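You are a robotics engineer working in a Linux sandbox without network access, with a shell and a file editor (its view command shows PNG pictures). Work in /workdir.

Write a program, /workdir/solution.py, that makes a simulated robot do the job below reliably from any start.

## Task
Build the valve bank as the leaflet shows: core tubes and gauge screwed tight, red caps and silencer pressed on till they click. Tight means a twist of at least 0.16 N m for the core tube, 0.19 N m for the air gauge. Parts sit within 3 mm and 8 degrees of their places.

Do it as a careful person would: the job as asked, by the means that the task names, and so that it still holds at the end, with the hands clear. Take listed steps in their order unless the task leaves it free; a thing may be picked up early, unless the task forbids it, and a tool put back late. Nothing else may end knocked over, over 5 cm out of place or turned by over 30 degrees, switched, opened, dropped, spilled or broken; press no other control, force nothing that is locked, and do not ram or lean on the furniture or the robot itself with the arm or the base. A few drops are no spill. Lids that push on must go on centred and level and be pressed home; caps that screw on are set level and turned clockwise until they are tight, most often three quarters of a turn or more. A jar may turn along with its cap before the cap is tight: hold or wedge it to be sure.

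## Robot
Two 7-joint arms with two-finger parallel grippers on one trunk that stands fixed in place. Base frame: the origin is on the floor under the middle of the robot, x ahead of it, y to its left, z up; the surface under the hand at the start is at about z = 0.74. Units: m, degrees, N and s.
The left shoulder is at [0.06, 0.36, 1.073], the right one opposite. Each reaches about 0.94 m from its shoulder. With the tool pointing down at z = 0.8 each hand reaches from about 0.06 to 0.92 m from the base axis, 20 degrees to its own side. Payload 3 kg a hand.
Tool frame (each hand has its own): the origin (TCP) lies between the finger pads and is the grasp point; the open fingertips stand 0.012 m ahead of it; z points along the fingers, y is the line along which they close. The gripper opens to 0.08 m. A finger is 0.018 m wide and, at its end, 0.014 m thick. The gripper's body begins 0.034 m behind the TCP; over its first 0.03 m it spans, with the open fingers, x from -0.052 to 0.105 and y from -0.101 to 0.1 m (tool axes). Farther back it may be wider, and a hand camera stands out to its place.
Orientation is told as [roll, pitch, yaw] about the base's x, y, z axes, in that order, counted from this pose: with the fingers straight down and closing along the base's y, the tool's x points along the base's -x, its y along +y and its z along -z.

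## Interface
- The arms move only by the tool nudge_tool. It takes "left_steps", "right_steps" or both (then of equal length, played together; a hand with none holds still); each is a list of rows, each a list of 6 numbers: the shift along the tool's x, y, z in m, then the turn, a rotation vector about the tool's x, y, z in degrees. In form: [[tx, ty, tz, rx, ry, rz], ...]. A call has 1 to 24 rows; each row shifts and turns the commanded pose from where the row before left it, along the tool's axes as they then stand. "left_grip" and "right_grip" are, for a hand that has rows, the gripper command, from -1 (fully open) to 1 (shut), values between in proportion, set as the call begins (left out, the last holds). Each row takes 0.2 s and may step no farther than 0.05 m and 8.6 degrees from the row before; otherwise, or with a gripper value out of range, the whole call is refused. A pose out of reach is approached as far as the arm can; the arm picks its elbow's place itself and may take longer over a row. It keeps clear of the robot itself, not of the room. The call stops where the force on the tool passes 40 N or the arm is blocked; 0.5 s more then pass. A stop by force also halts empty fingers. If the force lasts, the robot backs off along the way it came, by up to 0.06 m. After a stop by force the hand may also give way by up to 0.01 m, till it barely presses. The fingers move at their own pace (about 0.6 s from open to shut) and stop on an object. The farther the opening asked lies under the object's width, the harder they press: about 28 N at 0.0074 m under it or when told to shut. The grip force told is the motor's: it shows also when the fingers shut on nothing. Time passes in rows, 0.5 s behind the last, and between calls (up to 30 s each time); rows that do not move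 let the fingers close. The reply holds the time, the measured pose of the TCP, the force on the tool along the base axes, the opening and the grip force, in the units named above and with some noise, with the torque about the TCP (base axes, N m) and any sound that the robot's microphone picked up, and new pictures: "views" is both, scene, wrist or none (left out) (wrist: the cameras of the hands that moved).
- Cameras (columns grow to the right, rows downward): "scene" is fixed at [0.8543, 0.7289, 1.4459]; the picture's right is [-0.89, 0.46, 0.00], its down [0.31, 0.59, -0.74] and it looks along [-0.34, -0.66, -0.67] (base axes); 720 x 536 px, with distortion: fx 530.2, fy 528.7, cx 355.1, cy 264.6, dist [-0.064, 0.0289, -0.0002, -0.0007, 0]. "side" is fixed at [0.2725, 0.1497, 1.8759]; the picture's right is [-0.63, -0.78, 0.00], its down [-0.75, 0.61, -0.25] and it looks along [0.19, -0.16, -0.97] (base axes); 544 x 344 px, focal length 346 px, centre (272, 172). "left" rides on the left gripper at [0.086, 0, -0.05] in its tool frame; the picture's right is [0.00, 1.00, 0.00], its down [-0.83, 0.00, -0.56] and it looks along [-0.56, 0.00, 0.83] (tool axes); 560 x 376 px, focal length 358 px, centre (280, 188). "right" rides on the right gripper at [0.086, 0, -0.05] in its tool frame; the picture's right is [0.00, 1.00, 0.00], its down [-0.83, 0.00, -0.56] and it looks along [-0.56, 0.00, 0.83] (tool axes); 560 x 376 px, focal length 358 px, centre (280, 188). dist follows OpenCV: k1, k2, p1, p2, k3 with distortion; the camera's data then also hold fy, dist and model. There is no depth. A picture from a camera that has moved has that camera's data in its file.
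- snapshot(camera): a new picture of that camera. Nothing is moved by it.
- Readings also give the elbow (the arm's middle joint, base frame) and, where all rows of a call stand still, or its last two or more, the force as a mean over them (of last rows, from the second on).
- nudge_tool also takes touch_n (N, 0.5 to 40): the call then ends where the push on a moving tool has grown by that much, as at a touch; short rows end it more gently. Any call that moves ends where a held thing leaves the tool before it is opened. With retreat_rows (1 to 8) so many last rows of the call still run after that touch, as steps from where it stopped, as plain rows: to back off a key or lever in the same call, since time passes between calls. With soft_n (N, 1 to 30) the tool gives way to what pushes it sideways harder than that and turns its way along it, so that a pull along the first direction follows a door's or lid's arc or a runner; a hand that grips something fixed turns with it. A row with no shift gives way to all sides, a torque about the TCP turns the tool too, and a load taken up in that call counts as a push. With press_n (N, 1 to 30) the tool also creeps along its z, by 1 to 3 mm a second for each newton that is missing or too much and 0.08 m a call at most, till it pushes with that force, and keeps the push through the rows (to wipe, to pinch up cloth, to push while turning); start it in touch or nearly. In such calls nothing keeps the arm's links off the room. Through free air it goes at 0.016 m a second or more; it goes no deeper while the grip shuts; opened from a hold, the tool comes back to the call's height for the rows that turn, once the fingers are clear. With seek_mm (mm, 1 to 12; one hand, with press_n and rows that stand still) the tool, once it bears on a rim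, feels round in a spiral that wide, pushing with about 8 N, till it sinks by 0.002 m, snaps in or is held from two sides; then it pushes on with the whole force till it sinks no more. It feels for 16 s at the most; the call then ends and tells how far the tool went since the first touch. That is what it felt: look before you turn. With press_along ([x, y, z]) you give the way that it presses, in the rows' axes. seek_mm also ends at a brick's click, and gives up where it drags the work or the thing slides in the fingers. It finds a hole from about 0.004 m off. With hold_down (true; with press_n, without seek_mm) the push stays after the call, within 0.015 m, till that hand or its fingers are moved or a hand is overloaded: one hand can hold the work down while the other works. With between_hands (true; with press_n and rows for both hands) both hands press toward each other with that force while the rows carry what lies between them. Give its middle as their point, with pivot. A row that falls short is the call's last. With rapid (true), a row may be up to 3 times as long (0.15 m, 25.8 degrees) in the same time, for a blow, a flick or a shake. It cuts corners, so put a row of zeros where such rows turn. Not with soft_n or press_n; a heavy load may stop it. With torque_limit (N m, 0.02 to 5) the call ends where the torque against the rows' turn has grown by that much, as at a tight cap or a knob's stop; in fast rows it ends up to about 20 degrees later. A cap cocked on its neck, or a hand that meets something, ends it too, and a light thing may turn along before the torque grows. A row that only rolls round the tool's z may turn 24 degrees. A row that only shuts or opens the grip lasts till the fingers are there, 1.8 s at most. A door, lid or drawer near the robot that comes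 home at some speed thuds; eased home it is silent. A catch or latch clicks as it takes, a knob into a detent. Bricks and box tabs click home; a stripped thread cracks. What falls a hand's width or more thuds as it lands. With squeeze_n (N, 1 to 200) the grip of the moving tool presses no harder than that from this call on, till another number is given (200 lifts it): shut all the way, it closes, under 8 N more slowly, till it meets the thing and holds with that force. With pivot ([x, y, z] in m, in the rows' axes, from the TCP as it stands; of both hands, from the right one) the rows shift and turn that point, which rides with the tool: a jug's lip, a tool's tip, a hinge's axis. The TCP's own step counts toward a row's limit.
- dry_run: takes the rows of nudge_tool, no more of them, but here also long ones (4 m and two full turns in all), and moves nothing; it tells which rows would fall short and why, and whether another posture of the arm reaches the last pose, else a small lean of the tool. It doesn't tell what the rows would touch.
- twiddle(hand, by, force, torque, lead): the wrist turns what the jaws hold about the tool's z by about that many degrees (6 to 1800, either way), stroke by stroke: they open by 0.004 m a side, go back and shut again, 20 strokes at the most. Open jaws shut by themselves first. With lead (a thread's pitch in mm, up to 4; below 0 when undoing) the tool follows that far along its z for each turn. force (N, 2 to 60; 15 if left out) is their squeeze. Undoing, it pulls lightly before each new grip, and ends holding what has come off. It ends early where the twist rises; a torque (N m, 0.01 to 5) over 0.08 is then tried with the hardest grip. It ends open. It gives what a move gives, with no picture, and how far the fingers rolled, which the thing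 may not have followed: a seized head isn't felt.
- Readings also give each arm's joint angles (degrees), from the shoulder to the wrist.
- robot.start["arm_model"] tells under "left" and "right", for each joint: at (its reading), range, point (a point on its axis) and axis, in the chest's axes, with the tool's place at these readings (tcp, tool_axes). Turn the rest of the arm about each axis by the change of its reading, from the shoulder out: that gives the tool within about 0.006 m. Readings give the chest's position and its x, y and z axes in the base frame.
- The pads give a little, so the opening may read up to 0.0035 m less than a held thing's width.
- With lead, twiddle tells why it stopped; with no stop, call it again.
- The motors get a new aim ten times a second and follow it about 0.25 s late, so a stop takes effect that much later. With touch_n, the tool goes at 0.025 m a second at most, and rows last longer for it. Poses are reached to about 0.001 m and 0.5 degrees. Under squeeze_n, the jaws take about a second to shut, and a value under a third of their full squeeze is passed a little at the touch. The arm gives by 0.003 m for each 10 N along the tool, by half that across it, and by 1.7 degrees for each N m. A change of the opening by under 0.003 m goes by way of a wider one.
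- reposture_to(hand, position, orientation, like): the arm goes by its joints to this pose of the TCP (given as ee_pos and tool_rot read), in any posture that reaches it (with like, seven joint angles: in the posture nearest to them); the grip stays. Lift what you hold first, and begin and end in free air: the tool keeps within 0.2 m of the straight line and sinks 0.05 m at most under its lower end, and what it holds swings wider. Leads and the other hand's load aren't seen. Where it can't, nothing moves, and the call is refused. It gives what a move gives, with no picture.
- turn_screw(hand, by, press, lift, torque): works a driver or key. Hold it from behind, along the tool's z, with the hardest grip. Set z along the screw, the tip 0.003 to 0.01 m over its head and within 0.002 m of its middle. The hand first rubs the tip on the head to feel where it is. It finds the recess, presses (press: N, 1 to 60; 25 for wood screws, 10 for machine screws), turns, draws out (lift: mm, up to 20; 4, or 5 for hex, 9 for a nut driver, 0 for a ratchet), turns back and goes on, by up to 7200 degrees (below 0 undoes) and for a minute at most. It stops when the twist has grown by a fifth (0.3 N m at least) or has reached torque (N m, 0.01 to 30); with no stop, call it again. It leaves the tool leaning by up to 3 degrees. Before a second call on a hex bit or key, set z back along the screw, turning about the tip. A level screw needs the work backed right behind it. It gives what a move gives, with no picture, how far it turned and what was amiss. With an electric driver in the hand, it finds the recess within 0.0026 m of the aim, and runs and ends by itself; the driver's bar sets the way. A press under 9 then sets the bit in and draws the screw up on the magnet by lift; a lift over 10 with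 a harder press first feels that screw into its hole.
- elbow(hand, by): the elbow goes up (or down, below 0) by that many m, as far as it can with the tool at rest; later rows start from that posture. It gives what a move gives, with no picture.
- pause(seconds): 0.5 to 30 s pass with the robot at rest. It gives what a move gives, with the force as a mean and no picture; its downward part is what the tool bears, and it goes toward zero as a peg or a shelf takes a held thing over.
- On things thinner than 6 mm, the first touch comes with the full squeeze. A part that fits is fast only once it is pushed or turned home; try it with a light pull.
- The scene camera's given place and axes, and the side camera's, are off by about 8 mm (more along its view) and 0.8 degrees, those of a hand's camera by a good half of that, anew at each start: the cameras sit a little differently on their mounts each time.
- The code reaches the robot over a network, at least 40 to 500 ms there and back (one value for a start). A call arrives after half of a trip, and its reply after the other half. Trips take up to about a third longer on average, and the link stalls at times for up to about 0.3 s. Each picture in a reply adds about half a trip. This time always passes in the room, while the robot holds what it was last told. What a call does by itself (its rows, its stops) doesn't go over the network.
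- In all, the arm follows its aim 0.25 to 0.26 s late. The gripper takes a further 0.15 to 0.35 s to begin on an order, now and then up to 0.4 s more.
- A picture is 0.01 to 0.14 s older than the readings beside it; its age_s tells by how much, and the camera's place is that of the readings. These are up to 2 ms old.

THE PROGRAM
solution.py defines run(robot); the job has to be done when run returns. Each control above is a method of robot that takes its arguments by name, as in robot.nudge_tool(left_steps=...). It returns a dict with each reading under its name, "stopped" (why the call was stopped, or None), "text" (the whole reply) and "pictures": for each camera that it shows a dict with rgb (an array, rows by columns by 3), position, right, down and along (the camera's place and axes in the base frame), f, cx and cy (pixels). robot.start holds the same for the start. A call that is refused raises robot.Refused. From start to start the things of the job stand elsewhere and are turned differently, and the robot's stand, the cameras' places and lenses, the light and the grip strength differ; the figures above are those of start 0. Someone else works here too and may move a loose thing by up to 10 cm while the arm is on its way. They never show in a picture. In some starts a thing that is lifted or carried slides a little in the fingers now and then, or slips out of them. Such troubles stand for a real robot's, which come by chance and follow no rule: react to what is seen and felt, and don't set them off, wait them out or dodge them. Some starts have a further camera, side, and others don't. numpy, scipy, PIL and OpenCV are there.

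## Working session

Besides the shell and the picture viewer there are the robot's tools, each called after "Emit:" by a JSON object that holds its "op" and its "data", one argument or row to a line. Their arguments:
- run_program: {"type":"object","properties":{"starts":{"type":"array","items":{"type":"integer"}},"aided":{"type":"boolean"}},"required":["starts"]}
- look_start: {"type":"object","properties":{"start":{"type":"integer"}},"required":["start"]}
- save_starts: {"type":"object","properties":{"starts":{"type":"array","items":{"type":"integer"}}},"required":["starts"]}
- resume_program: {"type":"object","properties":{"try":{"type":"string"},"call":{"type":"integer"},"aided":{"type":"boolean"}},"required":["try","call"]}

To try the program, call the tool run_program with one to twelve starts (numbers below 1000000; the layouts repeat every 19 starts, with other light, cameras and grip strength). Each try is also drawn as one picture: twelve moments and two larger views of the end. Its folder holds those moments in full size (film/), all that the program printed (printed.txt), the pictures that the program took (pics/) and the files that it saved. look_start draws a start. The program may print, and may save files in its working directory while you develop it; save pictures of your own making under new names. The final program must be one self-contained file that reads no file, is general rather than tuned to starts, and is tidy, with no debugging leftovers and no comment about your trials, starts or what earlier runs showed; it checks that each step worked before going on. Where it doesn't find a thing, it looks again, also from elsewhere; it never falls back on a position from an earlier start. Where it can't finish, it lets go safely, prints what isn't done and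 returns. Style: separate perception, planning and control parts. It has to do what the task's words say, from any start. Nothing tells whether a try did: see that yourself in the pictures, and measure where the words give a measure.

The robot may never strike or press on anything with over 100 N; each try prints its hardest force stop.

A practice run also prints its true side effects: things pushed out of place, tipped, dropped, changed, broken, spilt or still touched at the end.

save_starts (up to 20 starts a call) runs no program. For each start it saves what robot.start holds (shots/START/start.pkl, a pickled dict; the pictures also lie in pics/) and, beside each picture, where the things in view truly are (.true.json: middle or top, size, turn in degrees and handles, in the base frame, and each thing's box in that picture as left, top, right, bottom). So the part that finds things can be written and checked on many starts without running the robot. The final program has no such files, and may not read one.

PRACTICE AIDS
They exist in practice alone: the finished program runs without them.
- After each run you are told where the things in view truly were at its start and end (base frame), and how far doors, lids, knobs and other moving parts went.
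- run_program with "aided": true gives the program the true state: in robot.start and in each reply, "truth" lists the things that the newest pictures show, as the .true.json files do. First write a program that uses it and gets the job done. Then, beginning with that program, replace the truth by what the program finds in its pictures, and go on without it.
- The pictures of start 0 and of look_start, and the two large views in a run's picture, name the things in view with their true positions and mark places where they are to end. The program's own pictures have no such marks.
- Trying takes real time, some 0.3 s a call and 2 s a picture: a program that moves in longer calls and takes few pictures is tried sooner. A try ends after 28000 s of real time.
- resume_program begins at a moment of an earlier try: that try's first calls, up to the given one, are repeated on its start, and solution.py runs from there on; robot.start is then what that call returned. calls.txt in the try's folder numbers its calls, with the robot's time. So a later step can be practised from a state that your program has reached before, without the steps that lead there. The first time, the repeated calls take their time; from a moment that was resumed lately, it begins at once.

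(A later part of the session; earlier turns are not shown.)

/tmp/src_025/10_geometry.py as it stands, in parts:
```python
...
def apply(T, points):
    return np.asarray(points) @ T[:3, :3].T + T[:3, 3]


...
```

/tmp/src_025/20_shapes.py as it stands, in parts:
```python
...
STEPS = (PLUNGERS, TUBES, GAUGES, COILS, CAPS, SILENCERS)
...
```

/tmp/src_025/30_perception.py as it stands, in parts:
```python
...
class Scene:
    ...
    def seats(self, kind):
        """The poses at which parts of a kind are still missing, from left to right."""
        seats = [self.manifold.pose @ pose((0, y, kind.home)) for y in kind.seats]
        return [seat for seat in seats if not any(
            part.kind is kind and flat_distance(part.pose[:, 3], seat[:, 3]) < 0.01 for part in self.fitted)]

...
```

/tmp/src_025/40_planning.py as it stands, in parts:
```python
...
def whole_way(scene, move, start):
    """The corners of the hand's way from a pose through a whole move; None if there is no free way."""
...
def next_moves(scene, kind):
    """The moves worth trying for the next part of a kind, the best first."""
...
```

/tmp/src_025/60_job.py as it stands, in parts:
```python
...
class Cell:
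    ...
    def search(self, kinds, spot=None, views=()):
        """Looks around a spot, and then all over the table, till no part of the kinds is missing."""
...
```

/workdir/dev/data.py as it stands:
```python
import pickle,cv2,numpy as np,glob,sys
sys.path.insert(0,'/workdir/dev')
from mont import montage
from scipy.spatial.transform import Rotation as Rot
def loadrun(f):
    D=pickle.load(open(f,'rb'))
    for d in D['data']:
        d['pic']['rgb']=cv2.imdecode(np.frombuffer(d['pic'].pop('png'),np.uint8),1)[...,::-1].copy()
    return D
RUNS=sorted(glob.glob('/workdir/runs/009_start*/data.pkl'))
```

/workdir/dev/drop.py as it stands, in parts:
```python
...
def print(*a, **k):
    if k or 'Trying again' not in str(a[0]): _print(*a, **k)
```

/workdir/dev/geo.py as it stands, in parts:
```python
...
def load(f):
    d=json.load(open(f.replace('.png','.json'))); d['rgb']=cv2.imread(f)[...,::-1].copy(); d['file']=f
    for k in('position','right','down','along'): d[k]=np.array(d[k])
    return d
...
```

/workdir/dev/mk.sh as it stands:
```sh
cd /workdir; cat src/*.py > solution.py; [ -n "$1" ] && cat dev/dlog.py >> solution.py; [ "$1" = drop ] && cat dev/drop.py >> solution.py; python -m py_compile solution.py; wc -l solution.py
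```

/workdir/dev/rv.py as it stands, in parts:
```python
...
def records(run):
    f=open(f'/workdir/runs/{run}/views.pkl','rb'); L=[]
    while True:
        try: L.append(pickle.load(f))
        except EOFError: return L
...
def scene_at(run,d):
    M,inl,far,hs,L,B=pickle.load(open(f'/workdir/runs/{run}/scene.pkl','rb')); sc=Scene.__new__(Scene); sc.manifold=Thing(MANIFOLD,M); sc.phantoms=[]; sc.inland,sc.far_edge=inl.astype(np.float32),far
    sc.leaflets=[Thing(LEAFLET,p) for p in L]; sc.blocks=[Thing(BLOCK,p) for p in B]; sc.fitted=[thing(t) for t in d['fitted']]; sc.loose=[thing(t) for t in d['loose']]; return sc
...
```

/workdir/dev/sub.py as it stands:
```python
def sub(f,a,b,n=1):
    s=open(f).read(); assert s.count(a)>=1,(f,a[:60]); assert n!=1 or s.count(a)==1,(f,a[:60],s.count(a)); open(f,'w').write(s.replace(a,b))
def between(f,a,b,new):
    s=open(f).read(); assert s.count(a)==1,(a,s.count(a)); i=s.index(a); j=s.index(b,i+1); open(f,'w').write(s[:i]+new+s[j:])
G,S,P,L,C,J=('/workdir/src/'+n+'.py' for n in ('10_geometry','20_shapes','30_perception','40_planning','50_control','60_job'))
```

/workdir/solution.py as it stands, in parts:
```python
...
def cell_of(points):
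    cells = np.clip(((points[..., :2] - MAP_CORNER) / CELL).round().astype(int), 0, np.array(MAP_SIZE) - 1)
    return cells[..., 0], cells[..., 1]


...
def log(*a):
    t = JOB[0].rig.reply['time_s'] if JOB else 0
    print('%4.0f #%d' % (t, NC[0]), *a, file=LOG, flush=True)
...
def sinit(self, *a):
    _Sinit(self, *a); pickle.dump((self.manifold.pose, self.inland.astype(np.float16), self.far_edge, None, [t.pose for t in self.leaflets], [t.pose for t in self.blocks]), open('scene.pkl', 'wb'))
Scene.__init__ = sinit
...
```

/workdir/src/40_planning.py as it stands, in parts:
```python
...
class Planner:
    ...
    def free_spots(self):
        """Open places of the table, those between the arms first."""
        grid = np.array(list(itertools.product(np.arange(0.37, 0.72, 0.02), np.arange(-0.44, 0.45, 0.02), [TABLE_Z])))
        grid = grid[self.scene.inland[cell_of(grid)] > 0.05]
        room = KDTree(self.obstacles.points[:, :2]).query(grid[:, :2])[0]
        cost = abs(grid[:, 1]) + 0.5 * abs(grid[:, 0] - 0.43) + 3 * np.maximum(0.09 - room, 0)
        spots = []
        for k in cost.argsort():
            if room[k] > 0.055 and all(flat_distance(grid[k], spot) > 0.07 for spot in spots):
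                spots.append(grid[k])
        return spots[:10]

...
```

```bash
cd /workdir && python - <<'E'
import glob,re
for f in sorted(glob.glob('runs/0*/replies.txt')):
    if int(f[5:8])<12 or int(f[5:8]) in (17,18): continue
    L=open(f).read().split('\n'); lg=open(f.replace('replies','log')).read().split('\n')
    for i,l in enumerate(L):
        if 'left the tool' in l:
            c=l.split()[0]; j=next(k for k,x in enumerate(lg) if f'#{c} ' in x)
            mv=[x for x in lg[:j] if 'MOVE' in x][-1]
            a=re.search(r'MOVE ([a-z ]+)\(([-\d.]+) ([-\d.]+)',mv)
            p=re.search(r'p=\[([^]]*)\]',l).group(1); n=re.search(r'n=(\d+)',l).group(1); row=re.search(r'row (\d+)',l).group(1)
            nw=next((re.search(r'NEW [a-z ]+(\([^)]*\) t\d+)',x).group(1) for x in lg[j:j+8] if 'NEW '+a.group(1) in x),'-')
            print(f[5:17],a.group(1),a.group(2)[:5],a.group(3)[:6],'row',row,'/',n,'at',p,'->',nw)
E
```

```text
012_start120 core tube 0.764 0.1976 row 8 / 20 at 0.7336 0.1686 0.8507 -> (0.8162 0.2438 0.7519) t100
014_start121 core tube 0.539 -0.233 row 8 / 24 at 0.5398 -0.2324 0.8824 -> (0.4889 -0.2027 0.7519) t100
015_start128 coil 0.424 -0.074 row 13 / 19 at 0.4909 -0.0756 0.8742 -> (0.4345 -0.0916 0.7562) t0
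015_start129 plunger 0.504 -0.022 row 12 / 12 at 0.5682 -0.039 0.8459 -> -
015_start130 core tube 0.688 0.0487 row 8 / 23 at 0.6763 0.0497 0.8488 -> (0.6877 -0.0348 0.7519) t100
015_start132 plunger 0.651 0.0247 row 7 / 14 at 0.6483 0.0218 0.8601 -> -
016_start134 plunger 0.380 0.0161 row 7 / 18 at 0.3833 0.0225 0.8261 -> (0.3966 0.0453 0.7458) t90
016_start134 air gauge 0.671 -0.574 row 5 / 5 at 0.6707 -0.5737 0.8575 -> (0.6904 -0.5582 0.7595) t90
016_start134 air gauge 0.566 -0.271 row 4 / 6 at 0.5647 -0.2733 0.8432 -> (0.5663 -0.2714 0.7952) t0
016_start134 air gauge 0.566 -0.271 row 4 / 17 at 0.5676 -0.2712 0.857 -> (0.5663 -0.2715 0.7952) t0
023_start175 plunger 0.441 -0.115 row 7 / 16 at 0.4634 -0.0863 0.8483 -> (0.4754 -0.1682 0.7458) t90
023_start175 coil 0.430 0.1401 row 14 / 20 at 0.5005 0.1348 0.8755 -> (0.4289 0.2131 0.7547) t90
023_start178 plunger 0.511 -0.365 row 8 / 17 at 0.5368 -0.3181 0.8477 -> (0.4720 -0.3425 0.7458) t90
023_start178 plunger 0.772 -0.306 row 17 / 17 at 0.6169 -0.1578 0.8574 -> -
023_start180 core tube 0.801 -0.222 row 8 / 24 at 0.7916 -0.2076 0.8724 -> (0.8714 -0.2586 0.7519) t100
023_start180 core tube 0.871 -0.258 row 11 / 24 at 0.8028 -0.2173 0.8674 -> (0.8221 -0.2123 0.7668) t0
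023_start180 coil 0.430 -0.001 row 15 / 24 at 0.53 0.0238 0.8673 -> (0.5619 0.0533 0.7562) t0
025_start187 core tube 0.687 0.0485 row 8 / 23 at 0.6728 0.0496 0.8483 -> (0.7329 0.0656 0.7519) t100
025_start188 core tube 0.409 -0.000 row 8 / 20 at 0.4459 -0.0074 0.85 -> -
025_start192 core tube 0.430 -0.040 row 8 / 24 at 0.4466 -0.0417 0.8482 -> (0.4985 -0.0340 0.7519) t100
025_start195 core tube 0.432 0.2712 row 9 / 20 at 0.4604 0.2181 0.8502 -> (0.3684 0.2142 0.7519) t100
025_start195 coil 0.649 0.4890 row 7 / 22 at 0.6258 0.434 0.8412 -> (0.6532 0.4910 0.7562) t0
025_start196 cap 0.852 0.2275 row 14 / 24 at 0.717 0.1573 0.8634 -> (0.8059 0.2027 0.7470) t0
```

```bash
cd /workdir && python - <<'E'
import pickle,glob,re,numpy as np
from solution import *
d=pickle.load(open('runs/025_start188/scene.pkl','rb')); inl=d[1]
print('inland at y=0', [(x, round(float(inl[cell_of(np.array([x,0.,0]))]),3)) for x in (0.3,0.33,0.36,0.41,0.45,0.5,0.55)])
import collections
rows=[]
for f in sorted(glob.glob('runs/02[35]*/log.txt')):
    d=pickle.load(open(f.replace('log.txt','scene.pkl'),'rb'))
    S=[]
    for l in open(f):
        m=re.search(r'set ([a-z ]+)\(([-\d.]+) ([-\d.]+)',l)
        if m: p=np.array([float(m.group(2)),float(m.group(3)),0]); S.append('%s %.2f %.2f e%.2f'%(m.group(1)[:6],p[0],p[1],d[1][cell_of(p)]))
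    if S: print(f[14:17],'M%.2f'%d[0][0,3],'; '.join(S))
E
rm -f log.txt replies.txt views.pkl
```

```text
inland at y=0 [(0.3, 0.0), (0.33, 0.0), (0.36, 0.022), (0.41, 0.072), (0.45, 0.112), (0.5, 0.162), (0.55, 0.212)]
173 M0.57 core t 0.43 -0.04 e0.18; coil 0.43 -0.04 e0.18
175 M0.57 plunge 0.37 0.02 e0.12; plunge 0.37 -0.20 e0.12; coil 0.37 0.02 e0.12; coil 0.43 0.14 e0.18; coil 0.41 -0.18 e0.16; coil 0.41 -0.18 e0.16; coil 0.43 0.00 e0.18
177 M0.57 cap 0.43 -0.00 e0.18
178 M0.62 plunge 0.37 -0.04 e0.08; plunge 0.43 0.00 e0.14; plunge 0.37 -0.04 e0.08; cap 0.43 -0.00 e0.14; cap 0.43 -0.00 e0.14
179 M0.57 plunge 0.37 0.08 e0.12; cap 0.43 -0.00 e0.18
180 M0.67 plunge 0.43 -0.00 e0.09; coil 0.43 -0.00 e0.09
181 M0.67 plunge 0.43 0.00 e0.09; coil 0.43 -0.00 e0.09; cap 0.43 0.00 e0.09; cap 0.43 0.00 e0.09
182 M0.62 coil 0.39 -0.00 e0.10
183 M0.57 cap 0.43 0.00 e0.18
184 M0.62 plunge 0.43 -0.00 e0.14; plunge 0.37 -0.04 e0.08
187 M0.57 core t 0.43 0.02 e0.18; core t 0.43 0.10 e0.18
188 M0.67 core t 0.41 0.00 e0.07; core t 0.41 0.00 e0.07
189 M0.57 core t 0.43 0.00 e0.18; coil 0.43 0.00 e0.18
190 M0.57 coil 0.37 0.02 e0.12
191 M0.57 coil 0.43 -0.00 e0.18
192 M0.57 plunge 0.37 -0.06 e0.12; plunge 0.37 0.18 e0.12; core t 0.43 -0.04 e0.18; core t 0.43 -0.04 e0.18; core t 0.43 0.14 e0.18; coil 0.43 -0.04 e0.18
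194 M0.57 coil 0.37 0.02 e0.12; coil 0.43 0.14 e0.18
195 M0.57 core t 0.37 0.12 e0.12
```

```bash
cd /workdir && wc -l dev/q1.py dev/q2.py dev/t4.py dev/dl.py dev/rv.py; cat dev/dl.py dev/q1.py | cut -c1-220; nproc
```

```text
   9 dev/q1.py
  21 dev/q2.py
  20 dev/t4.py
  11 dev/dl.py
  21 dev/rv.py
  82 total
import sys,re
# one line for each drop that did not go smoothly
for run in sys.argv[1:]:
    L=open(f'/workdir/runs/{run}/log.txt').read().split('\n'); print('==',run,[l for l in L if 'END' in l or 'Error' in l])
    idx=[i for i,l in enumerate(L) if ' DROP ' in l]+[len(L)]; ok=[]
    for a,b in zip(idx,idx[1:]):
        seg=L[a:b]; m=re.search(r"DROP (.*) row.*?(\[.*\])",L[a]); land=re.sub(r" yaw [-\d.]+|['\[\]m]",'',m[2])
        tr=[l.split('TROUBLE in ')[1][:22] for l in seg[1:] if "TROUBLE" in l and " dop" not in l]; flags=[w for w in('LOST','NO MOVE','comb','STOP','LEANT') if any(w in l for l in seg)]
        if tr or flags: print(f'  L{a+1}',m[1],land,'|',len(tr),'tr',flags)
        else: ok.append(m[1][:4]+':'+(re.findall(r'tilt (\d+)',land) or ['?'])[0])
    print('  ok',' '.join(ok))
# q1.py RUN n kind [count]: the moves on offer in the scene at view n
import sys,time
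A=sys.argv[:]; __name__='x'; exec(open('/workdir/dev/rv.py').read())
def ypr(T):
    y,p,r=Rotation.from_matrix(T[:3,:3]@FINGERS_DOWN).as_euler('ZYX',degrees=True); return '%.3f %.3f %.3f y%d p%d r%d'%(*T[:3,3],round(y),round(p),round(r))
R=records(A[1]); sc=scene_at(A[1],R[int(A[2])]); k=[k for k in STEPS if k.name.endswith(A[3])][0]; t=time.process_time()
print([desc(p) for p in sc.parts(k)])
for m in itertools.islice(next_moves(sc,k),int(A[4]) if len(A)>4 else 6):
    print(m.part.kind.name,m.part.middle[:2].round(3),m.hand.name,ypr(m.pick),'o',m.opening,'->',ypr(m.place),m.seated,'c%.1f'%m.cost,'way',bool(whole_way(sc,m,m.hand.parked)),'cpu %.0f'%(time.process_time()-t))
2
```

```bash
cd /workdir && cat dev/rv.py | cut -c1-260 && python - <<'E'
exec(open('/workdir/dev/sub.py').read())
sub(L,'''        """Open places of the table, those between the arms first."""''','''        """Open places of the table, those between the arms and well away from the edge first."""''')
sub(L,'''        cost = abs(grid[:, 1]) + 0.5 * abs(grid[:, 0] - 0.43) + 3 * np.maximum(0.09 - room, 0)
''','''        cost = (abs(grid[:, 1]) + 0.5 * abs(grid[:, 0] - 0.43) + 3 * np.maximum(0.09 - room, 0)
                + 2 * np.maximum(0.17 - self.scene.inland[cell_of(grid)], 0))
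''')
E
sh dev/mk.sh
```

```text
exec(open('/workdir/dev/lib.py').read())
KN={k.name:k for k in STEPS}
def records(run):
    f=open(f'/workdir/runs/{run}/views.pkl','rb'); L=[]
    while True:
        try: L.append(pickle.load(f))
        except EOFError: return L
def view_of(d):
    p=dict(d['pic']); p['rgb']=cv2.imdecode(np.frombuffer(p.pop('png'),np.uint8),1)[...,::-1].copy()
    v=View(p,d['tcp'],d['gap'],Calibration(d['mount'],d['gain'])); v.truth=d['truth']; return v
def thing(t): return Thing(KN[t[0]].shape,t[1],KN[t[0]],t[2])
def scene_at(run,d):
    M,inl,far,hs,L,B=pickle.load(open(f'/workdir/runs/{run}/scene.pkl','rb')); sc=Scene.__new__(Scene); sc.manifold=Thing(MANIFOLD,M); sc.phantoms=[]; sc.inland,sc.far_edge=inl.astype(np.float32),far
    sc.leaflets=[Thing(LEAFLET,p) for p in L]; sc.blocks=[Thing(BLOCK,p) for p in B]; sc.fitted=[thing(t) for t in d['fitted']]; sc.loose=[thing(t) for t in d['loose']]; return sc
def desc(p): return '%s%s t%d s%.2f'%(p.kind.name,p.middle.round(4),angle_between(p.pose[:3,2],UP),p.score)
def sheet(ims,cols,f='/workdir/view/a.png'):
    h=max(i.shape[0] for i in ims); w=max(i.shape[1] for i in ims); S=np.zeros((h*-(-len(ims)//cols),w*cols,3),np.uint8)
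    for k,i in enumerate(ims): S[k//cols*h:k//cols*h+i.shape[0],k%cols*w:k%cols*w+i.shape[1]]=i
    cv2.imwrite(f,S)
if __name__=='__main__':
    R=records(sys.argv[1]); ims=[bgr(view_of(R[int(n)])) for n in sys.argv[2:]]; sheet(ims,min(2,len(ims)))
2174 solution.py
```

```bash
cd /workdir && cat > dev/q3.py <<'E'
# replans every logged move to the table with the present planner
import sys,time,glob,re,os
A=sys.argv[:]; __name__='x'; exec(open('/workdir/dev/rv.py').read())
for f in sorted(sum((glob.glob(f'/workdir/runs/{a}/log.txt') for a in A[1:]),[])):
    run=f.split('/')[-2]; L=open(f).read().split('\n'); R=None; out=[]
    for i,l in enumerate(L):
        m=re.search(r'MOVE ([a-z ]+)\(.*-> \[([-\d.]+) ([-\d.]+) \S+ \S+ (p\S+)\] TABLE c(\S+)',l)
        v=m and next((re.search(r'aim v(\d+)',x) for x in L[i:i+3] if 'aim v' in x),None)
        if not v: continue
        R=R or records(run); sc=scene_at(run,R[int(v.group(1))]); k=next(k for k in STEPS if sc.seats(k))
        mv=next((m for m in itertools.islice(next_moves(sc,k),8) if whole_way(sc,m,m.hand.parked)),None)
        c=mv and apply(mv.result,mv.part.shape.middle)
        out.append('%s %s %s c%s > %s'%(m.group(1)[:4],m.group(2)[:4],m.group(4),m.group(5),mv and '%.2f e%.2f c%.1f%s'%(c[0],sc.inland[cell_of(c)],mv.cost,' seat'*mv.seated)))
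    if out: print(run[-3:],'; '.join(out),flush=True)
E
head -5 dev/lib.py | cut -c1-200; (timeout 550 python dev/q3.py '023_start17[58]' '023_start18[014]' > /tmp/a.txt 2>&1 & timeout 550 python dev/q3.py '025_start18[78]' '025_start19[25]' '023_start182' > /tmp/b.txt 2>&1; wait); cat /tmp/a.txt /tmp/b.txt
```

```text
import sys,glob; sys.path.insert(0,'/workdir/dev')
from data import *
for _f in sorted(glob.glob('/workdir/src/[1-4]*.py')): exec(compile(open(_f).read(),_f,'exec'))
def views_of(D):
    cal={'left':Calibration(),'right':Calibration()}; V=[]
175 plun 0.37 p0 c-0.7 > 0.41 e0.16 c-0.6; plun 0.37 p65 c8.6 > 0.37 e0.12 c9.9; coil 0.37 p0 c-1.1 > 0.41 e0.16 c-1.1; coil 0.43 p0 c-5.9 > 0.43 e0.18 c-5.9; coil 0.41 p50 c11.5 > 0.43 e0.18 c12.4; coil 0.41 p59 c15.4 > 0.43 e0.18 c16.1; coil 0.43 p35 c0.8 > 0.43 e0.18 c0.8
178 plun 0.37 p65 c4.1 > 0.47 e0.18 c5.7; plun 0.43 p25 c11.5 > 0.47 e0.18 c11.5; plun 0.37 p65 c5.5 > 0.47 e0.18 c5.4; cap 0.43 p-15 c3.8 > 0.47 e0.18 c3.8; cap 0.43 p35 c8.7 > 0.47 e0.18 c8.7
180 plun 0.43 p-15 c3.6 > 0.51 e0.17 c3.7; core 0.43 p-15 c5.3 > 0.51 e0.17 c5.4; coil 0.43 p45 c15.1 > 0.51 e0.17 c15.1
181 plun 0.42 p-15 c4.7 > 0.51 e0.17 c4.6; coil 0.43 p0 c9.6 > 0.51 e0.17 c9.6; cap 0.43 p-15 c3.8 > 0.51 e0.17 c3.8; cap 0.43 p-15 c4.0 > 0.51 e0.17 c4.2
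184 plun 0.43 p0 c-5.7 > 0.47 e0.18 c-5.7; plun 0.37 p65 c5.5 > 0.43 e0.14 c6.2
182 coil 0.39 p0 c0.9 > 0.47 e0.18 c0.9
187 core 0.43 p0 c1.7 > 0.43 e0.18 c1.7; core 0.42 p66 c8.1 > 0.43 e0.18 c7.7
188 core 0.41 p-22 c5.1 > 0.51 e0.17 c5.1; core 0.41 p-15 c4.9 > 0.51 e0.17 c4.9
192 plun 0.37 p32 c-3.6 > 0.43 e0.18 c-3.7; plun 0.37 p62 c11.9 > 0.37 e0.12 c12.3; core 0.43 p15 c1.8 > 0.57 e0.32 c4.8 seat; core 0.43 p-15 c-3.6 > 0.43 e0.18 c-3.6; core 0.42 p60 c8.9 > 0.43 e0.18 c8.5; coil 0.43 p0 c-1.2 > 0.43 e0.18 c-1.2
195 core 0.37 p66 c11.7 > 0.37 e0.12 c12.2
```

```bash
cd /workdir && sh dev/mk.sh && awk 'length>120' solution.py; python - <<'E'
import ast,re,collections
src=open('solution.py').read(); t=ast.parse(src)
names=[n.name for n in ast.walk(t) if isinstance(n,(ast.FunctionDef,ast.ClassDef))]
names+=[x.id for n in t.body if isinstance(n,ast.Assign) for tt in n.targets for x in ast.walk(tt) if isinstance(x,ast.Name)]
names+=[a.asname or a.name for n in t.body if isinstance(n,(ast.Import,ast.ImportFrom)) for a in n.names]
print('unused',[n for n in set(names) if len(re.findall(r'\b%s\b'%re.escape(n),src))<2])
E
grep -n -i -E "open\(|pickle|truth|start [0-9]|trial|earlier run|debug|TODO" solution.py; grep -n "print(" solution.py; sed -n '/^class Pressing/,/^def choose/p' solution.py | sed -n '40,135p'; sed -n '/^def check_bank/,$p' solution.py
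```

```text
2174 solution.py
unused ['__post_init__']
1905:                print(f"Trying again: {trouble}.")
2136:            print(f"Trying again: {trouble}.")
2149:        print(f"Trying again: a {part.kind.name} has come off.")
2169:        print("The valve bank is built.")
2171:        print(f"Giving up: {reason}. Parts not fitted: {undone(cell.scene)}.")

    def __init__(self, cell, move):
        self.cell, self.scene, self.move = cell, cell.scene, move
        self.arm, self.part, self.kind = cell.arm_for(move.hand), move.part, move.part.kind

    def aim(self):
        """Looks at the part from close by and corrects the move."""
        arm, move, part, before = self.arm, self.move, self.part, self.part.pose
        self.cell.travel(arm, backed(move.pick, HOVER), move.opening)
        view = arm.look()
        self.scene.review(part, [view])
        self.scene.discover([view], reach=0.22, wanted=())
        pick = part.pose @ inverse(before) @ move.pick
        if part not in self.scene.loose or not close(pick, move.pick, 8 * MM, 12):
            raise Trouble(f"the {self.kind.name} is not where it was thought to be")
        _, opening = Obstacles(self.scene, without=part).reach_for(arm.hand, pick, move.width)
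        if opening is None:
            raise Trouble(f"the fingers have no room at the {self.kind.name}")
        self.move = replace(move, pick=pick, opening=opening)

    def take(self):
        arm, move, part = self.arm, self.move, self.part
        arm.move(backed(move.pick, HOVER - 5 * MM), opening=move.opening)
        for target, stride in ((backed(move.pick, 4 * MM), 5 * MM), (move.pick, 1 * MM)):
            if arm.feel(target, force=6, stride=stride) and (inverse(arm.pose) @ move.pick)[2, 3] > 1.5 * MM:
                raise Trouble(f"the fingers met something on their way to the {self.kind.name}")
        arm.settle(move.pick, tolerance=0.6 * MM)
        arm.grip(SHUT)
        if arm.gap < EMPTY:
            self.scene.disbelieve(part)
        if arm.gap < EMPTY or abs(arm.gap - move.width + 0.5 * MM) > 3 * MM and not move.rough:
            raise Trouble(f"the fingers did not close on the {self.kind.name}")
        self.scene.loose.remove(part)
        arm.load = replace(part, pose=inverse(move.pick) @ part.pose)

    def carry(self, result):
        """Brings the load to just over a pose."""
        self.cell.travel(self.arm, shifted(result, 0.02 * UP) @ inverse(self.arm.load.pose))
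        self.check_hold()

    def check_hold(self):
        if self.arm.gap < EMPTY:
            raise Trouble(f"the {self.kind.name} has slipped out")

    def lower(self, target, opening):
        """Lowers the load toward a pose till it touches, and lets go."""
        self.arm.feel(target, force=2)
        self.check_hold()
        self.scene.loose.append(self.scene.settled(self.arm.let_go(opening)))

    def set_down(self, result, opening):
        self.carry(result)
        self.lower(shifted(result, -8 * MM * UP) @ inverse(self.arm.load.pose), opening)

    def has_caught(self):
        """Tries with a light pull whether the load has caught in its thread."""
        arm, start = self.arm, self.arm.goal
        if not arm.feel(shifted(start, 10 * MM * UP), force=10, stride=1 * MM):
            return False
        arm.move(start)
        return arm.gap > EMPTY

    def insert(self):
        """Brings the load into its seat, as far as it goes without being screwed or pressed.

        Returns how far the fingers may open there."""
        arm, move, kind = self.arm, self.move, self.kind

        def tool_at(height):
            return at_height(move.result, TABLE_Z + height) @ inverse(arm.load.pose)

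        def entered():
            self.check_hold()
            return (arm.pose @ arm.load.pose)[2, 3] < TABLE_Z + kind.entered

        self.carry(at_height(move.result, TABLE_Z + kind.mouth))
        arm.load.pose = pose_in_hand(arm.load, arm.look())
        _, release = Obstacles(self.scene).squeeze_in(arm.hand, tool_at(kind.home), move.width)
        if release is None:
            raise Trouble(f"the {kind.name} has slid too far in the fingers")
        arm.settle(tool_at(kind.mouth + 4 * MM))
        arm.feel(tool_at(kind.home - 3 * MM), force=4)
        for attempt in range(4):
            if entered():
                break
            if attempt % 2 and not kind.round:
                held = arm.goal @ arm.load.pose
                turns = [held @ pose(rotation=turn(z=yaw)) @ inverse(arm.load.pose) for yaw in (3, -3, 0)]
                arm.push(6, arm.rows_through(turns, stride=MM, swivel=1))
            else:
                arm.push(8, seek_mm=3)
        if not entered() and not (kind.thread and self.has_caught()):
            raise Trouble(f"the {kind.name} does not go into its seat")
        if (arm.pose @ arm.load.pose)[2, 3] > TABLE_Z + kind.home + kind.travel + 1.5 * MM:
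            arm.push(6)
        return release
def check_bank(cell):
    """Looks the whole bank over, and fits or presses again any part that has come off or was heard to pop."""
    scene = cell.scene
    views = list(cell.views_from(Obstacles(scene).viewpoints(scene.manifold.middle, distance=0.3)))
    gone = [part for part in scene.pressed if is_missing(part, views, scene.others(part))]
    scene.fitted = [part for part in scene.fitted if part not in gone]
    for part in reversed(gone):
        print(f"Trying again: a {part.kind.name} has come off.")
        cell.search([part.kind], spot=part.middle)
        fit_all(cell, part.kind)
    if cell.rig.clicks < len(scene.pressed):
        hand = nearest_hand(scene.manifold.middle)
        Pressing(cell, cell.arm_for(hand), len(scene.pressed)).make_sure(scene.pressed)


def undone(scene):
    counts = [(kind, len(scene.seats(kind) if scene else kind.seats)) for kind in STEPS]
    return ", ".join(f"{count} x {kind.name}" for kind, count in counts if count) or "none"


def run(robot):
    cell = Cell(robot)
    try:
        cell.survey()
        for kind in STEPS:
            fit_all(cell, kind)
        check_bank(cell)
        print("The valve bank is built.")
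    except (Trouble, Defeat) as reason:
        print(f"Giving up: {reason}. Parts not fitted: {undone(cell.scene)}.")
    for arm in cell.arms.values():
        with suppress(Trouble):
            cell.park(arm)
```

```bash
cd /workdir && rm -rf /tmp/src_026; cp -r src /tmp/src_026; md5sum solution.py
```

```text
c7d9b224b49d93974cf148d0bbdaaa38  solution.py
```

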